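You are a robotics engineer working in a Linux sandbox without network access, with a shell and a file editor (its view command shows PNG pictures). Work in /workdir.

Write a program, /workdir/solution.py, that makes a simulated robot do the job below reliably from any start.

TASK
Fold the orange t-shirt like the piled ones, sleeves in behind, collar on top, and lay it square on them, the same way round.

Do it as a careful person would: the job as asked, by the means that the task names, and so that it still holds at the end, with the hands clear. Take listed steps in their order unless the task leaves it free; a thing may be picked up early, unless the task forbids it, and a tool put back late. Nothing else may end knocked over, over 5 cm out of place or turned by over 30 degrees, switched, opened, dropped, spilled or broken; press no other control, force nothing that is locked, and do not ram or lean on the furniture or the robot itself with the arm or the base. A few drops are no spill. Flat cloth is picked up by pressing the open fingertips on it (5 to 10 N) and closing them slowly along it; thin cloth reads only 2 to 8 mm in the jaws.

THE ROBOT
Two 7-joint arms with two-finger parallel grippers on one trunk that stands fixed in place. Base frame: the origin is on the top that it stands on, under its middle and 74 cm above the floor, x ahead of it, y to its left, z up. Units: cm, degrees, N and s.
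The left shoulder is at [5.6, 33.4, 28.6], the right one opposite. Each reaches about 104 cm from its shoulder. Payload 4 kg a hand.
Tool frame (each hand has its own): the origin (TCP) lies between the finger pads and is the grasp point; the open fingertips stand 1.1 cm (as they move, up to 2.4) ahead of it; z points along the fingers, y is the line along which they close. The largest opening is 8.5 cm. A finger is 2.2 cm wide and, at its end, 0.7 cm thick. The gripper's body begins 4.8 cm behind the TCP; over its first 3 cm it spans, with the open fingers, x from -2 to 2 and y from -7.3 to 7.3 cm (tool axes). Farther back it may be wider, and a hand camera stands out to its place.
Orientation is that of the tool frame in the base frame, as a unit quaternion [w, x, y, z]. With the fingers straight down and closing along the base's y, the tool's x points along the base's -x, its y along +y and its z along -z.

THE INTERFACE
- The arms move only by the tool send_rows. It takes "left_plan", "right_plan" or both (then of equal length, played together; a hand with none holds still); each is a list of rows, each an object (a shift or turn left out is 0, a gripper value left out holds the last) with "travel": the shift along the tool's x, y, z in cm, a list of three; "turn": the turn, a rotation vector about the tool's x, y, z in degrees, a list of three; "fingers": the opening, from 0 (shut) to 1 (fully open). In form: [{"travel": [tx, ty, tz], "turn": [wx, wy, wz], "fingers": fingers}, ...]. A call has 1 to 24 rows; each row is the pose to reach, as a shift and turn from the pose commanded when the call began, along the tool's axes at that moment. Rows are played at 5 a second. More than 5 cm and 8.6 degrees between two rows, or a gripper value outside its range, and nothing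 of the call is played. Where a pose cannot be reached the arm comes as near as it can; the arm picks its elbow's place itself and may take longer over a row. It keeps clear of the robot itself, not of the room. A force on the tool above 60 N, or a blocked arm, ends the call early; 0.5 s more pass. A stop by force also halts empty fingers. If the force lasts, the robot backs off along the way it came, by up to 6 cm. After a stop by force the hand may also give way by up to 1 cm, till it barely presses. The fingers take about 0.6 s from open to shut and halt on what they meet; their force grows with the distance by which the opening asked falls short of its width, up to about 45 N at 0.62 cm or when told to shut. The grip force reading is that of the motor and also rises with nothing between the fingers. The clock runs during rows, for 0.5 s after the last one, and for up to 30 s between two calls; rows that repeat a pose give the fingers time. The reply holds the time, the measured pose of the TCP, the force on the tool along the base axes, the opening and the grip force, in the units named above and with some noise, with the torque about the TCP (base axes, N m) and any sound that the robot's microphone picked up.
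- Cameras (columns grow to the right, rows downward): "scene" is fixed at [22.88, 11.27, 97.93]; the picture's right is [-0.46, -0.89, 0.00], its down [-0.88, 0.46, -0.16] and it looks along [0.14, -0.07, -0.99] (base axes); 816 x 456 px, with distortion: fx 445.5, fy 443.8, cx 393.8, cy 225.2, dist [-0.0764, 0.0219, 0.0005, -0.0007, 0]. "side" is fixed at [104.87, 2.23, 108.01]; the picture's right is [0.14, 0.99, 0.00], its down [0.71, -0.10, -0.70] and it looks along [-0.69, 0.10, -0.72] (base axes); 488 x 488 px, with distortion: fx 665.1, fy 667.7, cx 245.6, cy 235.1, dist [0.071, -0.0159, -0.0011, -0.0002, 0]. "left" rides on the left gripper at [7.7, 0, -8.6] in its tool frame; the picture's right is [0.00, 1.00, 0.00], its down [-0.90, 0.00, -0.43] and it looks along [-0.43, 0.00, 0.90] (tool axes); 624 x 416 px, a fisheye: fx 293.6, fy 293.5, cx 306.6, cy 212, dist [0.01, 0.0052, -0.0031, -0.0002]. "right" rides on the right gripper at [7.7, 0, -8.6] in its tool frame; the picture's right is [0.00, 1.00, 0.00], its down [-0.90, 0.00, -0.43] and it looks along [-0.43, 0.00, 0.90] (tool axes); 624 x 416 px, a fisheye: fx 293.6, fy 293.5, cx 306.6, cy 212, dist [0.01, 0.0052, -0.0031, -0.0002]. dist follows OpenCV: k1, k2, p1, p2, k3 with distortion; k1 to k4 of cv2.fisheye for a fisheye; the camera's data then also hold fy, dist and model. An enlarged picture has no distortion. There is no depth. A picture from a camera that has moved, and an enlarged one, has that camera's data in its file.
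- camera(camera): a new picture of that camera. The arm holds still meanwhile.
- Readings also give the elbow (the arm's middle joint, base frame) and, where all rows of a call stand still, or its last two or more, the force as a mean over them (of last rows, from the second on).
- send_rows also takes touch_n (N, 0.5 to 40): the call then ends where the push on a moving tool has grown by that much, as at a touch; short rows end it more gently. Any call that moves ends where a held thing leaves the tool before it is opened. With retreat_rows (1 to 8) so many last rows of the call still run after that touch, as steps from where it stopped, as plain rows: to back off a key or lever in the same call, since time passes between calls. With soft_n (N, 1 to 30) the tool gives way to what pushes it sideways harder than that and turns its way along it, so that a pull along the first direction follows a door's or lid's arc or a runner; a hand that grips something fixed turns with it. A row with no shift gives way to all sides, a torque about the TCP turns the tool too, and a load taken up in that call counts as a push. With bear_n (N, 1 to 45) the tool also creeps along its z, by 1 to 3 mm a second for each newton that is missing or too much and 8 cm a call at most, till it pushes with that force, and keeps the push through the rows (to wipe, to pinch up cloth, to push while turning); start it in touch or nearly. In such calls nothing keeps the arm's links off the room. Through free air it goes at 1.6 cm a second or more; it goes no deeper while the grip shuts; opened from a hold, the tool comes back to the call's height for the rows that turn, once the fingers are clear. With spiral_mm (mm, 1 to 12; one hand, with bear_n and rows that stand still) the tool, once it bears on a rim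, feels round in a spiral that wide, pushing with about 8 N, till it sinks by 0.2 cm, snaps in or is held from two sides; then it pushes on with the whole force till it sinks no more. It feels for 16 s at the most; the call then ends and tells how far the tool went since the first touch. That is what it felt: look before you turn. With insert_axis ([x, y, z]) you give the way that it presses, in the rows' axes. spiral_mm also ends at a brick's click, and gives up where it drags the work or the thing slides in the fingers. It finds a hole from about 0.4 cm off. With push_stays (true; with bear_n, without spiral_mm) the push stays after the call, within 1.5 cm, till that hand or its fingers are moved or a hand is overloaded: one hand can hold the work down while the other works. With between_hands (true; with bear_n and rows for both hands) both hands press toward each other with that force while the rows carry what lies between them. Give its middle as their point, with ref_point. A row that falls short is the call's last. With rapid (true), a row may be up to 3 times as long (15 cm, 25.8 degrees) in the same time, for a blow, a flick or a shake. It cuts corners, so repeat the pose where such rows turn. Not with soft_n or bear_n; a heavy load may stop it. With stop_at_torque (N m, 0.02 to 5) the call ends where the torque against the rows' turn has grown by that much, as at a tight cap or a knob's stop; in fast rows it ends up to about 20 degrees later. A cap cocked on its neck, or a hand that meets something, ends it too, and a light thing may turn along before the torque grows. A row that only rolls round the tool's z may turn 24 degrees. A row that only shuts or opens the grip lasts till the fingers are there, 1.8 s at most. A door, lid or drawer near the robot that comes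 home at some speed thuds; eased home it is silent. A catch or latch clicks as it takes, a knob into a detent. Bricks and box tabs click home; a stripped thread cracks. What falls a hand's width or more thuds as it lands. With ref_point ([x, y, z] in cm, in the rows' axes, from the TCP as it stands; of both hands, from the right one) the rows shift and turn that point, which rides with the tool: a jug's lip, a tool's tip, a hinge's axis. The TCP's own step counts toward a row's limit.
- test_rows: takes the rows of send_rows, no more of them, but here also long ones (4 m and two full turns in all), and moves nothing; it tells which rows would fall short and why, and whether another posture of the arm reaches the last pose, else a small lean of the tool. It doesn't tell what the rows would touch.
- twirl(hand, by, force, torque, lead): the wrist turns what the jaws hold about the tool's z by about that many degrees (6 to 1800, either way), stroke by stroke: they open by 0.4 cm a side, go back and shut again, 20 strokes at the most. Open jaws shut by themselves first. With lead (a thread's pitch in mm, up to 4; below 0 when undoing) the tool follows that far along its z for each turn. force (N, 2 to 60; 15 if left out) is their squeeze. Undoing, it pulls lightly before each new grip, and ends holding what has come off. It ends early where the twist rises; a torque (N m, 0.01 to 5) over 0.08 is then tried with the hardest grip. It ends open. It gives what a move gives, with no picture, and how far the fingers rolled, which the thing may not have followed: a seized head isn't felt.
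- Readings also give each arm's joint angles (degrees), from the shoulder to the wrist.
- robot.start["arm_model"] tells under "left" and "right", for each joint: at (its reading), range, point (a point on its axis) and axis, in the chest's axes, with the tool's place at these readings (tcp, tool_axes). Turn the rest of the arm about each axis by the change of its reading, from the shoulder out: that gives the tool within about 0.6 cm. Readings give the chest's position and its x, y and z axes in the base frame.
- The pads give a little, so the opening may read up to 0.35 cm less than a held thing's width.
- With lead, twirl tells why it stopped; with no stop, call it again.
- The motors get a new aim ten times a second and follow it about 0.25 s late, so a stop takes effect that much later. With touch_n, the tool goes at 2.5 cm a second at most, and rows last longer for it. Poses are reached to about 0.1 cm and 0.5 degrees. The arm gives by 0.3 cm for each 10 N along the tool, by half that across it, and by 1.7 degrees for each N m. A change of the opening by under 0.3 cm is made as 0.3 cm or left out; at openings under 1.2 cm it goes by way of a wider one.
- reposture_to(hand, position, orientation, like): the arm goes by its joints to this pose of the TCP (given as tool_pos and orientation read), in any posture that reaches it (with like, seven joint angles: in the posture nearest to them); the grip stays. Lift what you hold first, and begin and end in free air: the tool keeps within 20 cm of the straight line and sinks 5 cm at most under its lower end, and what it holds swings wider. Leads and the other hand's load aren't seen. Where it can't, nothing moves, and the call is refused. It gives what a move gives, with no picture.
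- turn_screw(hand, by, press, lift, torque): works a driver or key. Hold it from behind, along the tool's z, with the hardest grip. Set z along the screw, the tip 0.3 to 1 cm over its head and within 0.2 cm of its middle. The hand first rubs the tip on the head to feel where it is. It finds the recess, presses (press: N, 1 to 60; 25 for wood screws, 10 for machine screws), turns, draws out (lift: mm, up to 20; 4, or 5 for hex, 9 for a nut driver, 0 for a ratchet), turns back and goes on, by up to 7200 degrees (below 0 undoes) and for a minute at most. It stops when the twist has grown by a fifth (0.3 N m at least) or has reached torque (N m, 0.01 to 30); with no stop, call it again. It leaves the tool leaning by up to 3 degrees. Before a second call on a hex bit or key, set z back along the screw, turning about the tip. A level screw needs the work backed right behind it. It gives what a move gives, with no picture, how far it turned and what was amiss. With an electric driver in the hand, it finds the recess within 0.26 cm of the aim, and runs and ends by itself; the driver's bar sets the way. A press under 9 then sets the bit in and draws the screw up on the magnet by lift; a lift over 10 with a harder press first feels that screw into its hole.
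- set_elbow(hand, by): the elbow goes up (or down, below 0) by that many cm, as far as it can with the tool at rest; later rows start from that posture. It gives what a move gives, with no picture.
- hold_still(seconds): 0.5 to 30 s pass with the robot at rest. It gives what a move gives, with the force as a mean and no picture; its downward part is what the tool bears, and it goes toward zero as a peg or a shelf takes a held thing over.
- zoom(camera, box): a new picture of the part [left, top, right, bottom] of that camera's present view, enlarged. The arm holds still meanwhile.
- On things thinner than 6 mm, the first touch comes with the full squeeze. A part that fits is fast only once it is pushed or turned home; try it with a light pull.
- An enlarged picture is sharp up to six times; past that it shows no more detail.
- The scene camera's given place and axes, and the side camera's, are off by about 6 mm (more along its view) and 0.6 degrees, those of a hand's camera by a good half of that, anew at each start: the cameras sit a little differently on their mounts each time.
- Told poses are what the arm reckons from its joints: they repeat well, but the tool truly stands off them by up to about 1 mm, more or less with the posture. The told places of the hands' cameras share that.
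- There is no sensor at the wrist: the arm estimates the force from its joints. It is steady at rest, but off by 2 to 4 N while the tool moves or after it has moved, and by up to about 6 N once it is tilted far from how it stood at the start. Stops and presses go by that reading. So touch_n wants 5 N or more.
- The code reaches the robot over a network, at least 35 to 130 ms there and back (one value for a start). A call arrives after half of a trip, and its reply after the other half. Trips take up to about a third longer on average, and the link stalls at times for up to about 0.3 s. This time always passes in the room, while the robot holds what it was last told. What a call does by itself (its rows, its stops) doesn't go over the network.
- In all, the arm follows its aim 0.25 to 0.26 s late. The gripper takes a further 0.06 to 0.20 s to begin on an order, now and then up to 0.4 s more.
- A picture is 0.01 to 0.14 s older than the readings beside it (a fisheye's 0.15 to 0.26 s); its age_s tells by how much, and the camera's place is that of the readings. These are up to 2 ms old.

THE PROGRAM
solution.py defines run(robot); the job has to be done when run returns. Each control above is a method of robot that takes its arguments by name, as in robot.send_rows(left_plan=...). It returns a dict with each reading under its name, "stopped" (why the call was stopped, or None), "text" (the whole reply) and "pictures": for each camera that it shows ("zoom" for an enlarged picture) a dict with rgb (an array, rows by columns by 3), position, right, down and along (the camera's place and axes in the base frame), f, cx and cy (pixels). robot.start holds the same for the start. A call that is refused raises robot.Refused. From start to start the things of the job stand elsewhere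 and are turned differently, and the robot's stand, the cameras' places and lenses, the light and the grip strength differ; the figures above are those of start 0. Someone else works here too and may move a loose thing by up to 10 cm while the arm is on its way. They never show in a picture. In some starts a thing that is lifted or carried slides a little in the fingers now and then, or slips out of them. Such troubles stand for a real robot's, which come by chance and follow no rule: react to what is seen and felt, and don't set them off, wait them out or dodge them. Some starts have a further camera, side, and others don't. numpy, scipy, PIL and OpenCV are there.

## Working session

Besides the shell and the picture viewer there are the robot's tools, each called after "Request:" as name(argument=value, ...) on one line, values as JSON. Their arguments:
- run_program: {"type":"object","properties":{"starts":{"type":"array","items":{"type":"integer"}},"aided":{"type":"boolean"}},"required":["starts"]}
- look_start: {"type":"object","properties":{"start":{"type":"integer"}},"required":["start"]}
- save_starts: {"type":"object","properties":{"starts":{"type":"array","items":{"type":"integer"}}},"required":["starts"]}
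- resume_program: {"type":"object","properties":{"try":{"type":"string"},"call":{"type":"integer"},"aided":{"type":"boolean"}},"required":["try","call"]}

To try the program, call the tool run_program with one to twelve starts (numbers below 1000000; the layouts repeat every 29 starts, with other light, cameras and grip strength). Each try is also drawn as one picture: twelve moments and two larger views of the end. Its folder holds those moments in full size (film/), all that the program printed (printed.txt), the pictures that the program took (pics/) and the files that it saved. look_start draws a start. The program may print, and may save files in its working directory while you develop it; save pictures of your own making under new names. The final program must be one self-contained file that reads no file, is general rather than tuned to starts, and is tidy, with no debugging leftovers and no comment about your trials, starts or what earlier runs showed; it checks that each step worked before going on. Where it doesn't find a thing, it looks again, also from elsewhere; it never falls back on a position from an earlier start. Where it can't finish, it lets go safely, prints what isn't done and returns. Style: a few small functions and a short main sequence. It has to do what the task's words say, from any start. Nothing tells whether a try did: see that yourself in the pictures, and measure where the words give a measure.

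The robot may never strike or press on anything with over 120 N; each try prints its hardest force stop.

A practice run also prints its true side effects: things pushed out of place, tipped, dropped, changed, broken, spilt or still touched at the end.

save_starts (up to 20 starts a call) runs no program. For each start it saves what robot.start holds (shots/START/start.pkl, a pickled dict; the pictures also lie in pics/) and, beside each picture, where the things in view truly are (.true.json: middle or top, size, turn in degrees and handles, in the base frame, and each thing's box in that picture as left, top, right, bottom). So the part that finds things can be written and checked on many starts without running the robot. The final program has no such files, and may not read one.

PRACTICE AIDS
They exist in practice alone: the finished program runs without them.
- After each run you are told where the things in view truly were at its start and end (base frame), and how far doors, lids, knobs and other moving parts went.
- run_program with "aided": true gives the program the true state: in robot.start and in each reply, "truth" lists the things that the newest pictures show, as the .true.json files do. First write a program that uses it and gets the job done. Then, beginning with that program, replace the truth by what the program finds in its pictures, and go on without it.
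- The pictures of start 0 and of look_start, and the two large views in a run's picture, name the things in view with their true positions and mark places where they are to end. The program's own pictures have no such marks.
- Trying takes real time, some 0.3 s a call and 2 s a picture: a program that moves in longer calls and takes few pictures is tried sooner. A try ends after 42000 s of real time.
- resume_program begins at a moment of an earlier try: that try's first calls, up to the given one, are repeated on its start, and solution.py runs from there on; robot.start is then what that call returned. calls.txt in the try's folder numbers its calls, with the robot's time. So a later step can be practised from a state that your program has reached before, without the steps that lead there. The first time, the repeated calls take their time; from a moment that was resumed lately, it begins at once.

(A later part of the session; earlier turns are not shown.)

```bash
cd /workdir && cat dev/build.py && wc -l src/*.py && cat src/d_job.py
```

```text
import sys
src=''.join(open('/workdir/src/'+f).read() for f in ('a_base.py','b_see.py','c_arm.py','d_job.py'))
def build(*extra): return src+''.join('\n\n'+open('/workdir/dev/'+e).read() for e in extra)
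if __name__=='__main__': open('/workdir/solution.py','w').write(build(*sys.argv[1:]))
   72 src/a_base.py
  249 src/b_see.py
  288 src/c_arm.py
  739 src/d_job.py
 1348 total


# ---------------------------------------------------------------- places

FOLD, TAPER = 8.4, 0.2  # a side is lifted that far from the middle: a little less at the collar, more at the hem
STRIP = 9.2  # how far from the middle that fold ends up
COLLAR_END, WAIST, HEM_END = -3.9, -22.8, -39.5  # where along its length the shirt is pinched for folding
HANGING = 4  # the stop of a route at which the cloth hangs ready to be laid
ELBOW_ROOM = 25  # how far a hand keeps from its arm's base on the way there

# Points all over the flat shirt, and over the shirt as it is trailed by one hand and laid down by two.
BODY = np.r_[NECK, -NECK, -2 + 10j, -2 - 10j,
             np.add.outer(np.linspace(SHOULDER.real, HEM.real, 6), np.linspace(-1j, 1j, 4) * HEM.imag).flat]
SLEEVES = np.array([-7 + 18j, -14 + 21j, -7 - 18j, -14 - 21j])
TRAILED = np.add.outer([-8j, 0, 8j], [-12, -22, -32, -41, -48]).ravel()
OPENED = np.r_[trace([22j, -14 + 20j, -29 + 14j, -31, -30 - 15j, -21 - 17j, -22j], 7),
               np.add.outer([-2, -15], [-9j, 0, 9j]).flat]


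class Scene:
    """The table and the pile as last seen, and the sites at which the shirt could be folded."""

    def __init__(self, pictures):
        top, self.foreign = find_table(pictures)
        self.edge, self.pile, self.pile_seen_whole, self.folding = depth_in(top), None, False, None
        self.clear = self.clearance()

    def clearance(self):
        taken = self.foreign | (np.abs(MAP[..., None] - FOOTINGS) < 6).any(2)
        return -depth_in(taken | self.on_pile(MAP))

    def on_pile(self, places, margin=0.5):
        if not self.pile:
            return np.zeros(np.shape(places), bool)
        return (np.abs(xy(self.pile.frame.local(places))) < np.array(self.pile[1:]) / 2 + margin).all(-1)

    def place_pile(self, pile):
        moved = not self.pile or abs(pile.frame.origin - self.pile.frame.origin) > 2
        self.pile = pile
        self.clear = self.clearance()
        if moved:
            self.folding = folding_sites(self)

    def note_pile(self, picture):
        """Take the pile's place from a picture; tell if it shows that, or shows the pile where it was."""
        view = read_view(picture, PILE_TOP - 1.2)
        if area(view.blue) < 200:
            return False
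        pile, whole = find_pile(view)
        if whole or not self.pile_seen_whole:
            self.place_pile(pile)
            self.pile_seen_whole = whole
        return whole or self.pile_seen_whole and self.on_pile(MAP[view.blue], 1.2).mean() > 0.95

    def note_use(self, site):
        """Make a site for folding a little dearer, so that a second attempt tends to differ."""
        sites, costs = self.folding
        costs += 3 * (np.abs(sites.origin - site.origin)[:, 0] < 4)

    def sites(self):
        """All the frames worth trying on the table, in a column."""
        spots = MAP[::10, ::10][(self.edge[::10, ::10] > 0) & (self.clear[::10, ::10] > 0)]
        spots = spots[(spots.real > 8) & (np.abs(spots) < 70)]
        return Frame(*(grid.reshape(-1, 1) for grid in np.meshgrid(spots, heading(np.arange(0, 360, 10)))))

    def brink(self, places, margin):
        """How badly each row of places lacks that margin to the table's edge."""
        return ((over(margin - lookup(self.edge, places)) / 3) ** 2).sum(-1)

    def crowding(self, places, overhang=1.0):
        """How badly cloth at each row of places would hang over the edge or lie against something."""
        return overhang * self.brink(places, 1) + ((over(2.5 - lookup(self.clear, places)) / 2) ** 2).sum(-1)

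    def aloof(self, places):
        """How far each row of places is from the best site for folding."""
        sites, costs = self.folding
        return ((np.abs(places - sites.world(WAIST)[np.argmin(costs)]) / 11) ** 2).sum(-1)

    def straying(self, places, height):
        """How badly a hand at these places would leave the free part of the table."""
        off = over(4 - lookup(self.edge, places))
        if np.ndim(height) or height >= LOW:
            return (np.minimum(off, over(np.abs(places) - 55)) / 2) ** 2
        clear = lookup(self.clear, places)
        return ((off + over(5 - clear) + 3 * over(3.5 - clear) + over(np.abs(places) - 58) / 2) / 2) ** 2

    def effort(self, left, right, height=0):
        """How awkward it is to have the hands at each row of places."""
        return (pair_cost(left, right) + self.straying(left, height) + self.straying(right, height)).sum(-1)


def promising(sites, costs, apart=9):
    """The sites with their costs, cheapest first, leaving out those much like an earlier one."""
    while np.isfinite(costs).any():
        k = np.argmin(costs)
        site = Frame(sites.origin[k, 0], sites.ahead[k, 0])
        yield costs[k], site
        alike = (np.abs(sites.origin - site.origin) < apart) & (np.abs(sites.ahead - site.ahead) < apart / 22)
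        costs = np.where(alike[:, 0], np.inf, costs)


def choose_site(sites, costs, planner, tries=4):
    """The best of a few promising sites once the ways there are planned: the cost, the site and the ways."""
    results = []
    for guess, site in itertools.islice(promising(sites, costs), tries):
        if results and guess + 1.5 > cheapest(results)[0]:
            break
        cost, ways = planner(site)
        results.append((guess + cost, site, ways))
    return cheapest(results)


def laying_stops(length, drag, spare=3):
    """Distances along a site and heights by which hanging cloth of that length is laid down on it."""
    shares = np.array([0.96, 0.72, 0.48, 0.24])
    along = np.r_[-length - drag - 2, -(length + drag) * shares, -2, 0]
    return along, np.r_[length + spare, length * shares + 0.5, 3.5, 1]


def route(hold, toward, site, stops, turn):
    """Places, angles and heights from a hold, up over the cloth that lies toward that side, to the stops at a site."""
    along, heights = stops
    peeled, shares = hold.origin + toward * heights[0] / 4, np.array([0, 1 / 3, 2 / 3])
    places = np.r_[hold.origin, peeled + shares * (site.world(along[0]) - peeled), site.world(along)]
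    angles = bearing(hold.ahead) + turn * np.r_[0, shares, np.ones(len(along))]
    return places, angles, np.r_[0, 0.7 * heights[0], heights[0] + 2.5, heights[0] + 2.5, heights]


def solo_ways(hold, site, stops, twist):
    """The two ways for one hand to carry cloth by a hold, turning it either way round."""
    turn = wrap(bearing(site.ahead / hold.ahead) + twist)
    routes = [route(hold, -hold.ahead, site, stops, turn + more) for more in (0, -360 * np.sign(turn))]
    return [make_pose(places, heights, angles) for places, angles, heights in routes]


def pair_ways(hold, toward, site, stops, left, widening=1):
    """Ways for two hands that carry cloth by the places left and -left of a hold, without crossing."""
    start, end = (wrap(bearing(frame.ahead * left / 1j)) for frame in (hold, site))
    places, angles, heights = route(hold, toward, site, stops, end - start)
    offsets = left * np.where(np.arange(len(places)) > HANGING, widening, 1) * heading(angles)
    for base, offset in zip(BASE.values(), (offsets, -offsets)):
        from_base = (places + offset - base)[1:HANGING]
        places[1:HANGING] += over(ELBOW_ROOM - np.abs(from_base)) * unit(from_base)
    return {hand: make_pose(places + offset, heights, angles + 90) for hand, offset in zip(HANDS, (offsets, -offsets))}


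def carrying_cost(scene, sites, stops, left):
    along, heights = (values[[0, 2, 3, 4]] for values in stops)
    return (0.7 * scene.effort(sites.world(along + left), sites.world(along - left), heights)
            + scene.effort(sites.world(left), sites.world(-left)))


def tucking_cost(scene, sites):
    """How awkward it would be to tuck in the sides of a shirt that lies at these sites."""
    collars, hems = (sites.world(end + FOLD * np.array([1j, -1j])) for end in (COLLAR_END, HEM_END))
    return np.minimum(scene.effort(collars, hems), scene.effort(hems, collars))


def lying_cost(scene, sites):
    return scene.crowding(sites.world(BODY)) + scene.crowding(sites.world(SLEEVES), 0.2)


def folding_cost(scene, site):
    """How awkward it would be to fold a shirt that lies at a site, and to pile it."""
    piling, _ = plan_piling(scene.pile.frame, Frame(site.world(WAIST), site.ahead))
    return piling + tucking_cost(scene, site)


def folding_sites(scene):
    """A column of good sites to fold the shirt at, and their costs."""
    sites, left = scene.sites(), 7j * np.sign(scene.pile.frame.ahead.real)
    guesses = tucking_cost(scene, sites) + lying_cost(scene, sites)
    guesses += scene.effort(sites.world(WAIST + left), sites.world(WAIST - left))
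    shortlist = [site for _, site in itertools.islice(promising(sites, guesses, 5), 80)]
    sites = Frame(*np.transpose(shortlist)[..., None])
    return sites, lying_cost(scene, sites) + [folding_cost(scene, site) for site in shortlist]


# ---------------------------------------------------------------- looking

SURVEY = (43 + 26j, 43 - 26j)


def look_pose(hand, place, height=46):
    outward = unit(place - BASE[hand])
    distance = np.clip(abs(place - BASE[hand]), 20, 60)
    lean = np.clip(distance - 27, 0, 12)
    return make_pose(BASE[hand] + (distance + 7 - lean) * outward, height, bearing(outward), lean * outward)


def look_at(rig, place):
    """A picture of a place from the nearer hand, with the other one out of the way."""
    hand, other = sorted(HANDS, key=lambda hand: abs(place - BASE[hand]))
    rig.travel({hand: look_pose(hand, place), other: rest_pose(other)}, 8.5)
    rig.unwind(33)
    return rig.picture(hand)


def survey(rig):
    """Raise both hands and take stock of the table: the scene, and roughly where the shirt lies."""
    for hand, place in zip(HANDS, SURVEY):
        rig.settle(hand, look_pose(hand, place, 48))
    pictures = [rig.picture(hand) for hand in HANDS]
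    views, scene = [read_view(picture) for picture in pictures], Scene(pictures)
    shirt, blue = max((view.shirt for view in views), key=area), max((view.blue for view in views), key=area)
    look_for_pile(rig, scene, MAP[blue].mean() if blue.any() else 30)
    if not scene.pile:
        raise Impasse("the pile is nowhere to be seen")
    return scene, Frame(21 + (MAP[shirt].mean() if shirt.any() else 30), 1)


def look_for_pile(rig, scene, guess):
    """Look at the pile from one place after another; tell if its place is then certain."""
    return any(scene.note_pile(look_at(rig, place)) for place in (guess, guess + 8j, guess - 8j, *SURVEY))


def look_for_shirt(rig, guess, height=0.4):
    """A view of the whole shirt, looked for at a guess first."""
    for place in (guess, *SURVEY, 25, 20 + 55j, 20 - 55j) * 2:
        for looks_left in (2, 1, 0):
            view = read_view(look_at(rig, place), height)
            if area(view.shirt) < 100:
                break
            middle, cut_off = MAP[view.shirt].mean(), area(morph(view.shirt, cv2.MORPH_DILATE, 1) & ~view.seen)
            if not looks_left or cut_off < 4 or cut_off < 15 and abs(middle - place) < 6:
                return view
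            place = middle
    raise Impasse("the shirt is nowhere to be seen")


# ---------------------------------------------------------------- handling

# The fingers are set on the cloth with an opening and a force, and may sink further as they close.
Pinch = namedtuple("Pinch", "gape press sink")
LIGHT, FIRM, DEEP = Pinch(3, 6, 0), Pinch(3.5, 6, 0.2), Pinch(6, 10, 0)  # for a heap, a flat shirt and a folded one
RUB = 0.34 * np.array([1, -0.5, 0.5, -0.5, 0.5])


def pinch(rig, scene, ways, shirt, kind, outward=0):
    """Take hold where the low ways begin; after a miss or a thin catch, more firmly and further into the cloth.

    If it is told which way is outward, the finger on the inner side stays put, so the cloth does too.
    """
    grips = {hand: way[0] for hand, way in ways.items() if way[0, 2] < LOW}
    axes = {hand: heading(grip[3] + 90) for hand, grip in grips.items()}
    shifts = {hand: make_pose(axis * (outward / axis).real * kind.gape / 2, 0, 0) for hand, axis in axes.items()}
    for extra, least_catch in ((0, 0.18), (1.5, 0.18), (3, 0.12)):
        landings = {hand: landing(scene, shirt, grip, extra) + shifts[hand]
                    for hand, grip in grips.items() if hand not in rig.holding}
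        firmness = Pinch(min(kind.gape + extra, DEEP.gape), min(kind.press + extra, DEEP.press), kind.sink)
        if extra:
            rig.move({hand: raised(rig.pose(hand), np.array([0, 3])) for hand in landings}, firmness.gape)
        else:
            hover_over(rig, shirt, ways, landings, firmness.gape)
        press_and_close(rig, landings, shifts, firmness)
        rig.holding.update(hand for hand in landings if rig.holds(hand, least_catch))
        if len(rig.holding) == len(grips):
            return
    rig.holding.update(grips)
    raise Setback("the fingers caught no cloth")


def landing(scene, shirt, grip, further_in):
    """The pose in which the open fingertips are about to touch the cloth at a grip."""
    shift = further_in * unit(MAP[shirt].mean() - place_of(grip))
    floor = PILE_TOP * scene.on_pile(place_of(grip) + shift, 1)
    return grip + make_pose(shift, floor + 1.1 * np.sin(np.radians(np.hypot(*grip[4:]))), 0)


def hover_over(rig, shirt, ways, landings, gape):
    """Bring the hands over their landings, and see that the shirt still lies there."""
    rig.travel({hand: raised(landings[hand], HOVER) if hand in landings else ways[hand][0] for hand in ways}, gape)
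    rig.unwind()
    for hand, pose in landings.items():
        view = read_view(rig.picture(hand), pose[2] + 0.4)
        near = view.seen & (np.abs(MAP - place_of(pose)) < 7)
        if area(near & (view.shirt != shirt)) > 0.25 * area(near):
            raise Setback("the shirt has been moved")


def press_and_close(rig, landings, shifts, kind):
    """Set the open fingertips on the cloth and close them slowly along it, rubbing a little."""
    rig.move({hand: [raised(pose, 2)] for hand, pose in landings.items()})
    for hand, pose in landings.items():
        rig.move({hand: [raised(pose, -pose[2] - 1)]}, touch_n=kind.press)
    shares = np.array([0.2, 0.4, 0.6, 0.85, 0.85])[:, None]
    ways = {hand: rig.pose(hand) - shares * shifts[hand] + make_pose(RUB * heading(pose[3]), -kind.sink, 0)
            for hand, pose in landings.items()}
    rig.move(ways, np.r_[np.linspace(kind.gape, 1.3, 4)[1:], 0, 0])


def check_held(rig):
    if not all(map(rig.holds, rig.holding)):
        raise Setback("the shirt has slipped from the fingers")
< truncated lines 305-464 >
...."""
    shirt = look_for_shirt(rig, trail.world(-20)).shirt
    near = outermost(scene, shirt, lambda ring: trail.local(ring).real - np.abs(trail.local(ring).imag) / 4)
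    far = outermost(scene, shirt, lambda ring: np.abs(ring - near.origin))
    near, far = Frame(near.world(-NEAR_INSET), near.ahead), Frame(far.world(-FAR_INSET), far.ahead)
    site, ways = plan_opening(scene, near, far)
    pinch(rig, scene, ways, shirt, LIGHT)
    laying = hang_taut(rig, scene, ways, 52)
    carry(rig, laying)
    let_go(rig, 2 * site.ahead)
    order = sorted(HANDS, key=lambda hand: abs(place_of(ways[hand][0]) - near.origin))
    return Frame(site.world(8), site.ahead), [place_of(laying[hand][-1]) for hand in order]


def edge_hold(scene, shirt, frame, grip):
    """A hold for two hands just inside the cloth's edge ahead of a frame, and the local place of its left end."""
    local = frame.local(MAP[morph(shirt, cv2.MORPH_OPEN, 1)])
    holds = frame.world(local - grip.inset)
    hindrance = (over(3 - np.abs(lookup(scene.clear, frame.world(local - 1)))) ** 2
                 + over(4.2 - lookup(scene.edge, holds)) ** 2 + 4 * over(1.2 - lookup(depth_in(shirt), holds)) ** 2)
    score = local.real - 1.5 * hindrance
    left, right = (holds[np.argmax(score - 1.3 * np.abs(side * local.imag - grip.across))] for side in (1, -1))
    return Frame((left + right) / 2, unit(left - right) / 1j), 1j * abs(left - right) / 2


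def plan_spreading(scene, hold, across, grip, turn_over, widening):
    """The best site and ways for laying the shirt down by a hold at one end, so that it can be folded there."""
    from_middle, (flats, folding), results = grip.along - HEM.real / 2, scene.folding, []
    toward, hold = -hold.ahead, Frame(hold.origin, -hold.ahead if turn_over else hold.ahead)
    sites = Frame(flats.world(grip.along), np.sign(from_middle) * flats.ahead)
    stops = laying_stops(abs(from_middle) - HEM.real / 2, 3, 5)
    for left in (across, -across):
        def planner(site):
            return plan_ways(pair_ways(hold, toward, site, stops, left, widening), (0, -25, 25, -55, 55))

        carrying = carrying_cost(scene, sites, stops, left * widening) + pair_cost(hold.world(left), hold.world(-left))
        results.append(choose_site(sites, folding + 0.3 * carrying, planner, 6))
    return cheapest(results)[1:]


def spread(rig, scene, shirt, frame, grip, turn_over=False):
    """Lift the shirt by one end and lay it where it can be folded; give its likely frame, or None if out of reach."""
    end = np.sign(grip.along - HEM.real / 2)
    hold, across = edge_hold(scene, shirt, Frame(frame.origin, end * frame.ahead), grip)
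    gathered = grip is BY_HEM and abs(across) < grip.across - GATHERED
    site, ways = plan_spreading(scene, hold, across, grip, turn_over, grip.across / abs(across) if gathered else 1)
    laid = Frame(site.world(-end * grip.along), end * site.ahead)
    if not is_safe(ways):
        return None
    scene.note_use(laid)
    try:
        pinch(rig, scene, ways, shirt, FIRM, hold.ahead)
    except Blocked:
        return None
    if gathered:
        carry(rig, hang_taut(rig, scene, ways, 2 * grip.across + 1))
    else:
        hang_and_lay(rig, ways)
    let_go(rig, 4 * site.ahead)
    return laid


def sleeves_aside(scene, shirt, frame):
    """Tell that no sleeve lies on the body: each one shows beside it, or hangs over the table's edge."""
    local = frame.local(MAP[shirt])
    return all(area((side * local.imag > HEM.imag + 1) & (local.real > WAIST)) > 9
               or lookup(scene.edge, frame.world(-12 + 18j * side)) < 1 for side in (1, -1))


def ready_to_fold(scene, view, frame, lifts):
    """Tell if the spread shirt lies face up and at a good enough site; less will do after several lifts."""
    return (lifts > 0 and area(view.printed) > 10 and (lifts > 2 or sleeves_aside(scene, view.shirt, frame))
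            and folding_cost(scene, frame) < scene.folding[1].min() + 10 + 10 * lifts)


def ends_in_shape(scene, view, guess):
    """The grips at the shirt's ends that can be made out, each with its frame; and the frame of a flat shirt."""
    shirt = view.shirt
    skirt_misfit, skirt = likeliest_match(shirt, SKIRT, guess, scene.edge < 0.5)
    misfit, whole = match(shirt, SKIRT + YOKE)
    if skirt_misfit < 0.74 and misfit < 1 and print_fits(view, whole):
        return [(BY_HEM, whole), (BY_SHOULDERS, whole)], whole if find_collar(shirt, whole)[0] < 0.9 else None
    upper_misfit, upper = match(shirt, YOKE, guess)
    if upper_misfit > 0.35 or abs(upper.origin - guess.origin) > 6:
        upper_misfit, upper = cheapest([match(shirt, edges) for edges in (UPPER_EDGE, mirrored(UPPER_EDGE))])
    ends = [(BY_HEM, skirt)] * int(skirt_misfit < 0.74) + [(BY_SHOULDERS, upper)] * int(upper_misfit < 0.73)
    return ends + ends_by_print(view), None


def ends_by_print(view):
    """The grips at the ends of a shirt that is out of shape but lies lengthwise with its print up."""
    frame = frame_by_print(view)
    if not frame:
        return []
    hem_shows = lookup(view.shirt, frame.world(np.array([-36 + 7j, -36 - 7j]))).all()
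    return [(BY_HEM, frame)] * int(hem_shows) + [(BY_SHOULDERS, frame)]


def free_edge(shirt, held):
    """The frame of a shirt whose hem would run from the corner that hung lowest to the nearer place held."""
    ring = outline(shirt)
    lowest = ring[np.argmax(np.abs(((ring - held[0]) / (held[1] - held[0])).imag))]
    corner = ring[np.argmax(np.abs(ring - lowest) - 0.7 * np.abs(ring - min(held, key=lambda at: abs(at - lowest))))]
    ahead = 1j * unit(lowest - corner) * np.sign(((MAP[shirt].mean() - lowest) / (lowest - corner)).imag)
    return Frame((lowest + corner) / 2 - HEM.real * ahead, ahead)


def spread_by_any(rig, scene, view, ends, lifts):
    """Spread the shirt by the first end in reach, face up, and add the grips tried to the lifts; give its frame."""
    for grip, frame in ends:
        lifts.append(grip)
        face_down = area(view.printed) < 1.5 and frame.local(MAP[view.shirt]).real.max() > -6
        laid = spread(rig, scene, view.shirt, frame, grip, face_down)
        if laid:
            return laid
    return None


def worth_trying(view, ends, held, lifts):
    """The ends by which to lift a shirt that is not yet flat: by turns, and none three times running."""
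    if area(view.shirt) < 600 or len(lifts) > 6:
        return []
    if len(held) == 2 and not lifts:
        return ends + [(BY_HEM, free_edge(view.shirt, held))]
    return sorted((end for end in ends if lifts[-2:] != [end[0]] * 2), key=lambda end: lifts[-1:] == [end[0]])


def lay_flat(rig, scene, guess):
    """Get the shirt to lie flat, face up, at a good site; give its frame, at the neck."""
    held, rounds, lifts = [], 0, []
    for attempt in itertools.takewhile(lambda _: rig.time() < TIME_LIMIT, range(60)):
        with recovering(rig, scene):
            view = look_for_shirt(rig, guess.world(-21))
            ends, flat = ends_in_shape(scene, view, guess)
            if flat and ready_to_fold(scene, view, flat, len(lifts)):
                return flat
            laid = spread_by_any(rig, scene, view, ends if flat else worth_trying(view, ends, held, lifts), lifts)
            if laid:
                guess = laid
                continue
            corner = next_corner(scene, view.shirt, held, rounds)
            held, lifts = [corner.origin] if attempt else [], []
            guess, held = open_out(rig, scene, draw_out(rig, scene, view.shirt, corner, TWISTS[rounds % 3]))
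            rounds += 1
    raise Impasse("the shirt would not lie flat")


# ---------------------------------------------------------------- folding

WAIST_GRIP, WIDE_GRIP = 5.5, 7  # how far from its middle the strip is held
NARROWEST = 15  # a strip that is narrower than this has folds in it
SLACK, ROLL = 0.4, 12  # while it hangs the hands close in and roll inward, which keeps the tucked sides in
LAST_STOP = -8.7  # where along the pile the waist is set down
ROUNDING = 1.1  # by how much a folded shirt is larger than its top looks


def shape(left, right):
    """The edges that show of a shirt that is that wide to either side of its middle."""
    hem = HEM.real + 1j * np.array([left, left, -right, -right]) + [17, 0, 0, 17]
    return [[-1.3 - 8j, *NECKLINE, -1.3 + 8j], hem]


def centred(shirt, frame):
    """The frame swung about the middle of the hem till it runs through that of the collar."""
    unlikeness, neck = find_collar(shirt, frame)
    return Frame(neck, unit(neck - frame.world(HEM.real))) if unlikeness < 1 else frame


def tuck(rig, scene, shirt, frame, side, drag):
    """Lift one fold line till the side beyond it hangs free, and lay the line back with that side underneath."""
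    outward, local = 1j * side * frame.ahead, frame.local(MAP[shirt])
    line = local.real[np.abs(local.imag - side * (FOLD - 1)) < 1]
    ends = min(np.percentile(line, 99.5) - 2.7, COLLAR_END + 1), line.min() + 2
    inward, heights = np.array([0, 4.2, 14, 7, -drag]), [0, 10.4, 16, 8, 1.2]
    ways = [make_pose(frame.world(end + 1j * side * fold) - inward * outward, heights, bearing(frame.ahead))
            for end, fold in zip(ends, (FOLD - TAPER, FOLD + TAPER))]
    _, ways = cheapest([plan_ways(dict(zip(order, ways)), (0, -12, 12)) for order in (HANDS, HANDS[::-1])])
    pinch(rig, scene, ways, shirt, FIRM)
    carry(rig, ways, 1, 3)
    carry(rig, ways, 3, step=3)
    let_go(rig, outward)


def piling_ways(pile, hold, grip):
    """The cost and the ways of bringing a strip onto the pile, held that far to either side of its waist's middle."""
    length, shares = -WAIST - 1, np.array([1, 1, 0.5, 0])
    stops = LAST_STOP + length * shares, PILE_TOP + length * shares + [3, 0, 1.2, 2.4]
    ways = pair_ways(hold, 0, pile, stops, 1j * grip * np.sign(pile.ahead.real))
    inward = np.r_[0, np.ones(len(shares) + 2), 0.5] * unit(place_of(ways["right"] - ways["left"]))
    closing_in = make_pose(SLACK * inward, 0, 0, ROLL * inward)
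    return plan_ways({"left": ways["left"] + closing_in, "right": ways["right"] - closing_in}, (0,), range(-40, 41, 10))


def plan_piling(pile, hold):
    """Like piling_ways, with the wide grip only where the hands need the room."""
    (cost, ways), (wide_cost, wide_ways) = (piling_ways(pile, hold, grip) for grip in (WAIST_GRIP, WIDE_GRIP))
    return min(cost, wide_cost + 15), wide_ways if wide_cost + 15 < cost and least_gap(ways) < 1.8 else ways


def pile_up(rig, scene, shirt, strip):
    """Lift the strip by its waist, so that it hangs doubled, and lay it on the pile with the collar half on top."""
    if not look_for_pile(rig, scene, scene.pile.frame.origin):
        raise Setback("the pile is not in full view")
    waist, local = strip.length / 2 + WAIST, strip.frame.local(MAP[shirt])
    middle = local.imag[np.abs(local.real - waist) < 2].mean()
    _, ways = plan_piling(scene.pile.frame, Frame(strip.frame.world(waist + 1j * middle), strip.frame.ahead))
    pinch(rig, scene, ways, shirt, DEEP)
    hang_and_lay(rig, ways, step=2.5)
    let_go(rig, -2.5 * scene.pile.frame.ahead, 3.5)


def fold_and_pile(rig, scene, frame):
    """Tuck both sides under, sleeves and all, till nothing stands out; then double the strip onto the pile."""
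    widths = {1: HEM.imag, -1: HEM.imag}
    for _ in range(6):
        shirt = look_for_shirt(rig, frame.world(-20), 0.6).shirt
        misfit, frame = match(shirt, shape(*widths.values()), frame)
        if misfit > 1.4 or area(shirt & (np.abs(frame.local(MAP).real - WAIST) < 2)) / 4 < NARROWEST:
            break
        frame = centred(shirt, frame)
        across = frame.local(MAP[shirt]).imag
        standing_out = [side for side in widths if (side * across).max() > STRIP + 1.6]
        with recovering(rig, scene):
            if not standing_out:
                return pile_up(rig, scene, shirt, box_round(shirt, frame.ahead))
            side = max(standing_out, key=widths.get)
            tuck(rig, scene, shirt, frame, side, drag=1 if widths[-side] > STRIP else 0)
            widths[side] = STRIP
    raise Setback("the shirt is out of shape")


def flaws_of(view, pile):
    """What may be amiss with the piled shirt, each as a share of what would still pass."""
    ring, beside = pile.frame.local(outline(view.shirt)), morph(view.shirt, cv2.MORPH_DILATE, 6)
    overhangs = np.array([xy(ring).max(0), -xy(ring).min(0)]) - (np.array(pile[1:]) + ROUNDING) / 2
    flanks = [side * ring.imag[(side * ring.imag > 5) & (np.abs(ring.real) < 9)] for side in (1, -1)]
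    unlikeness, neck = find_collar(view.shirt, Frame(pile.frame.world(pile.length / 2), pile.frame.ahead))
    middle = (ring.imag.min() + ring.imag.max()) / 2
    return {"its edges are off those of the pile": np.abs(overhangs).max() / 2.5,
            "its size is not that of the others": np.abs(overhangs.sum(0)).max() / 2.5,
            "something sticks out": max(flank.max() - np.median(flank) if len(flank) else 9 for flank in flanks) / 1.5,
            "it is not smooth": creasing(view, pile.frame) / 0.12,
            "it is not square": (1 - area(view.shirt) / np.ptp(xy(ring), axis=0).prod()) / 0.2,
            "its front and collar do not show on top": unlikeness if area(view.printed) > 20 else 9,
            "its collar is off the middle": abs(pile.frame.local(neck).imag - middle) / 2.5,
            "the pile shows beside it": area(view.blue & beside) / 70}


def inspect(rig, scene):
    """A view of the piled shirt, its worst flaw and how grave that is."""
    view = look_for_shirt(rig, scene.pile.frame.origin, PILE_TOP + 1.8)
    return view, *max(flaws_of(view, scene.pile).items(), key=lambda flaw: flaw[1])


# ---------------------------------------------------------------- the job

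FUSSY_TILL, LAST_REFOLD, TIME_LIMIT = 350, 900, 1400  # s; while there is time, only a clear pass will do


def do_job(rig):
    """Go through the steps, anew after a setback, till the shirt lies neatly on the pile."""
    scene = guess = None
    for _ in range(20):
        with recovering(rig, scene):
            if not scene:
                scene, guess = survey(rig)
                continue
            guess = lay_flat(rig, scene, guess)
            fold_and_pile(rig, scene, guess)
            view, flaw, gravity = inspect(rig, scene)
            if gravity < np.interp(rig.time(), [FUSSY_TILL, LAST_REFOLD], [0.8, 1]):
                return
            if rig.time() > LAST_REFOLD:
                raise Impasse("the shirt lies on the pile, but " + flaw)
            print("Folding again:", flaw)
            folded = box_round(view.shirt, scene.pile.frame.ahead).frame
            guess = spread(rig, scene, view.shirt, folded, BY_NECK) or Frame(folded.world(21), folded.ahead)
    raise Impasse("the shirt is not folded on the pile")


def run(robot):
    try:
        do_job(Rig(robot))
        print("The shirt lies folded on the pile.")
    except Impasse as reason:
        print("Not done:", reason)
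```

```bash
cd /workdir && sed -n 296,470p src/d_job.py
```

```text
def carry(rig, ways, first=1, last=None, step=4.4):
    """Lead the hands through that part of their ways with the cloth held; if held up, settle the arms and go on."""
    for _ in range(2):
        rest = {hand: way[first:last] for hand, way in ways.items()}
        arrived = rig.move(rest, step=step)
        check_held(rig)
        if arrived:
            return
        rig.unwind(15)
        first += np.argmin(sum(np.linalg.norm((rest[hand] - rig.pose(hand))[:, :3], axis=1) for hand in rest))
    raise Setback("a hand was held up")


def hang(rig, ways):
    carry(rig, ways, 1, HANGING + 1)
    rig.unwind(60)


def hang_and_lay(rig, ways, step=4.4):
    hang(rig, ways)
    carry(rig, ways, HANGING + 1, step=step)


def let_go(rig, onward=0, opening=2.5):
    """Open the hands, stroke the pinched edge flat along that way, and lift them."""
    poses = {hand: rig.pose(hand) for hand in rig.holding}
    rig.holding.clear()
    stroke = make_pose(np.array([0, 0.5, 1, 1]) * onward, [0, 0.2, 0.8, HOVER], 0)
    rig.glide({hand: pose + stroke for hand, pose in poses.items()}, opening)


def put_down(rig, scene):
    """Lower cloth that still hangs in the air, by one hand, on the freest part of the table."""
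    carriers = [hand for hand in HANDS if hand in rig.holding and rig.holds(hand) and rig.pose(hand)[2] > 18]
    for hand in carriers[:1]:
        costs = (over(15 - np.minimum(scene.edge - 3, scene.clear)) + reach_cost(hand, MAP)
                 + scene.aloof(MAP[..., None]))
        free = MAP.flat[np.argmin(costs)]
        _, ways = plan_ways({hand: make_pose(free, [50, 30, LOW], bearing(free - BASE[hand]))})
        rig.glide({each: make_pose(place_of(rig.pose(each)), [45], rig.pose(each)[3]) for each in rig.holding})
        rig.holding = {hand}
        rig.travel({each: way[0] for each, way in ways.items()}, 2.5)
        carry(rig, ways)


@contextlib.contextmanager
def recovering(rig, scene):
    """Try something; after a setback, say so and get the hands free."""
    try:
        yield
    except (Setback, rig.robot.Refused) as setback:
        print("Setback:", setback)
        with contextlib.suppress(Setback, rig.robot.Refused):
            put_down(rig, scene)
        if rig.holding:
            let_go(rig)


# ---------------------------------------------------------------- spreading

NEAR_INSET, FAR_INSET = 2, 5  # how far inside its ends the trailed shirt is held
TWISTS = (50, -40, 140)  # how far the hanging shirt is turned before it is trailed, round by round
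GATHERED = 1.2  # a hem whose holds are each that much nearer its middle than they should be is drawn taut
Grip = namedtuple("Grip", "along across inset")  # where two hands hold the flat shirt, and how far inside its edge
BY_HEM, BY_SHOULDERS, BY_NECK = Grip(-39.2, 13.3, 3), Grip(-6.7, 12.5, 3), Grip(-2.7, 5.8, 2.5)


def outermost(scene, shirt, score):
    """The frame at the point of the outline with the best score, among those that fingers can be set on."""
    ring = outline(shirt)
    hindrance = 4 * over(2.5 - lookup(scene.edge, ring)) + 2 * over(1.5 - lookup(scene.clear, ring))
    return corner_at(shirt, ring[np.argmax(score(ring) - hindrance)])


def broad_corner(scene, shirt):
    middle, rounded = MAP[shirt].mean(), depth_in(morph(shirt, cv2.MORPH_OPEN, 3))
    return outermost(scene, shirt, lambda ring: np.abs(ring - middle) + 0.8 * lookup(rounded, ring))


def next_corner(scene, shirt, held, rounds):
    """A corner to try: after a round that failed, the far end of that round or else one that was not held."""
    if not held:
        return broad_corner(scene, shirt)
    if rounds % 3:
        return outermost(scene, shirt, lambda ring: np.abs(ring - held[0]) - np.abs(ring - held[-1]) / 2)
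    middle = MAP[shirt].mean()
    return outermost(scene, shirt, lambda ring: np.abs(ring - middle) - over(12 - np.abs(ring - np.c_[held])).sum(0))


def draw_out(rig, scene, shirt, corner, twist):
    """Lift the shirt by a corner and trail it along the table; give the frame of that corner."""
    hold, sites, stops = Frame(corner.world(-NEAR_INSET), corner.ahead), scene.sites(), laying_stops(42, 6)
    ends = [sites.origin, sites.world(-39)]
    costs = scene.effort(*ends[::-1 if scene.pile.frame.ahead.real < 0 else 1]) + scene.crowding(sites.world(TRAILED))
    costs += 3 * scene.brink(sites.world(np.array([-24, -36, -48])), 14) + scene.aloof(sites.world(-22))
    stop_places, results = sites.world(stops[0][::2]), []
    for hand in HANDS:
        def planner(site):
            return cheapest([plan_ways({hand: way}, (0, -15, 15)) for way in solo_ways(hold, site, stops, twist)])

        carrying = reach_cost(hand, stop_places) + scene.straying(stop_places, stops[1][::2])
        results.append(choose_site(sites, costs + carrying.sum(1) + reach_cost(hand, hold.origin), planner))
    _, site, ways = cheapest(results)
    pinch(rig, scene, ways, shirt, LIGHT)
    hang_and_lay(rig, ways)
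    let_go(rig)
    return site


def hang_taut(rig, scene, ways, widest):
    """Lift the cloth and draw the hands apart till it is taut; give the rest of their ways, fitted to that width."""
    def apart():
        return abs(place_of(rig.pose("left") - rig.pose("right")))

    rig.squeeze()
    hang(rig, ways)
    planned = place_of(ways["left"][-1] - ways["right"][-1])
    outward = make_pose(unit(planned) * (widest - apart()) / 2, 0, 0)
    rig.move({"left": [rig.pose("left") + outward], "right": [rig.pose("right") - outward]}, touch_n=5)
    rig.call("hold_still", seconds=0.5)
    check_held(rig)
    change, results = unit(planned) * (apart() - 1) - planned, []
    for share in (0.5, 0.25, 0.75, 0, 1):
        moved = {hand: make_pose(place_of(ways[hand]) + part * change, *ways[hand].T[2:4])[HANGING:]
                 for hand, part in zip(HANDS, (share, share - 1))}
        cost, moved = plan_ways(moved)
        results.append((cost + abs(share - 0.5) + scene.effort(*(place_of(moved[hand][-1:]) for hand in HANDS)), moved))
    return cheapest(results)[1]


def opening_cost(scene, sites, stops, nearward, leftward):
    """How awkward it is to lay the opened shirt at these sites, with its near end and the left hand to those sides."""
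    shoulders = [sites.world(-8 + 22 * nearward), sites.world(-23 + 8 * nearward)]
    cloth = sites.world(OPENED.real + nearward * OPENED.imag)
    return (carrying_cost(scene, sites, stops, 23 * leftward) + scene.crowding(cloth) + scene.aloof(sites.world(-13))
            + scene.effort(*shoulders[::1 if nearward == leftward else -1]) + 1.5 * nearward.imag)


def plan_opening(scene, near, far):
    """The best site and ways for laying the shirt down by the holds at its two ends."""
    span, sites, stops, results = near.origin - far.origin, scene.sites(), laying_stops(32, 3), []
    for nearward, leftward in itertools.product((1j, -1j), repeat=2):
        hold, left = Frame(far.origin + span / 2, unit(span) / nearward), leftward * abs(span) / 2

        def planner(site):
            ways = pair_ways(hold, 0, site, stops, left, 46 / abs(span))
            for hand, corner in zip(HANDS, (near, far) if nearward == leftward else (far, near)):
                ways[hand][0, 3] += np.clip(bearing((corner.ahead / span) ** 2) / 2, -45, 45)
            return plan_ways(ways, (0, -20, 20))

        if pair_cost(hold.world(left), hold.world(-left)) < pair_cost(hold.world(-left), hold.world(left)) + 3:
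            turning = np.abs(sites.ahead - hold.ahead)[:, 0] ** 2 / 2
            results.append(choose_site(sites, opening_cost(scene, sites, stops, nearward, leftward) + turning, planner))
    return cheapest(results)[1:]


def open_out(rig, scene, trail):
    """Take both ends of the trailed shirt, hang it taut and lay it down; give its likely frame and the places held."""
    shirt = look_for_shirt(rig, trail.world(-20)).shirt
    near = outermost(scene, shirt, lambda ring: trail.local(ring).real - np.abs(trail.local(ring).imag) / 4)
    far = outermost(scene, shirt, lambda ring: np.abs(ring - near.origin))
    near, far = Frame(near.world(-NEAR_INSET), near.ahead), Frame(far.world(-FAR_INSET), far.ahead)
    site, ways = plan_opening(scene, near, far)
    pinch(rig, scene, ways, shirt, LIGHT)
    laying = hang_taut(rig, scene, ways, 52)
    carry(rig, laying)
    let_go(rig, 2 * site.ahead)
    order = sorted(HANDS, key=lambda hand: abs(place_of(ways[hand][0]) - near.origin))
    return Frame(site.world(8), site.ahead), [place_of(laying[hand][-1]) for hand in order]


def edge_hold(scene, shirt, frame, grip):
    """A hold for two hands just inside the cloth's edge ahead of a frame, and the local place of its left end."""
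    local = frame.local(MAP[morph(shirt, cv2.MORPH_OPEN, 1)])
```

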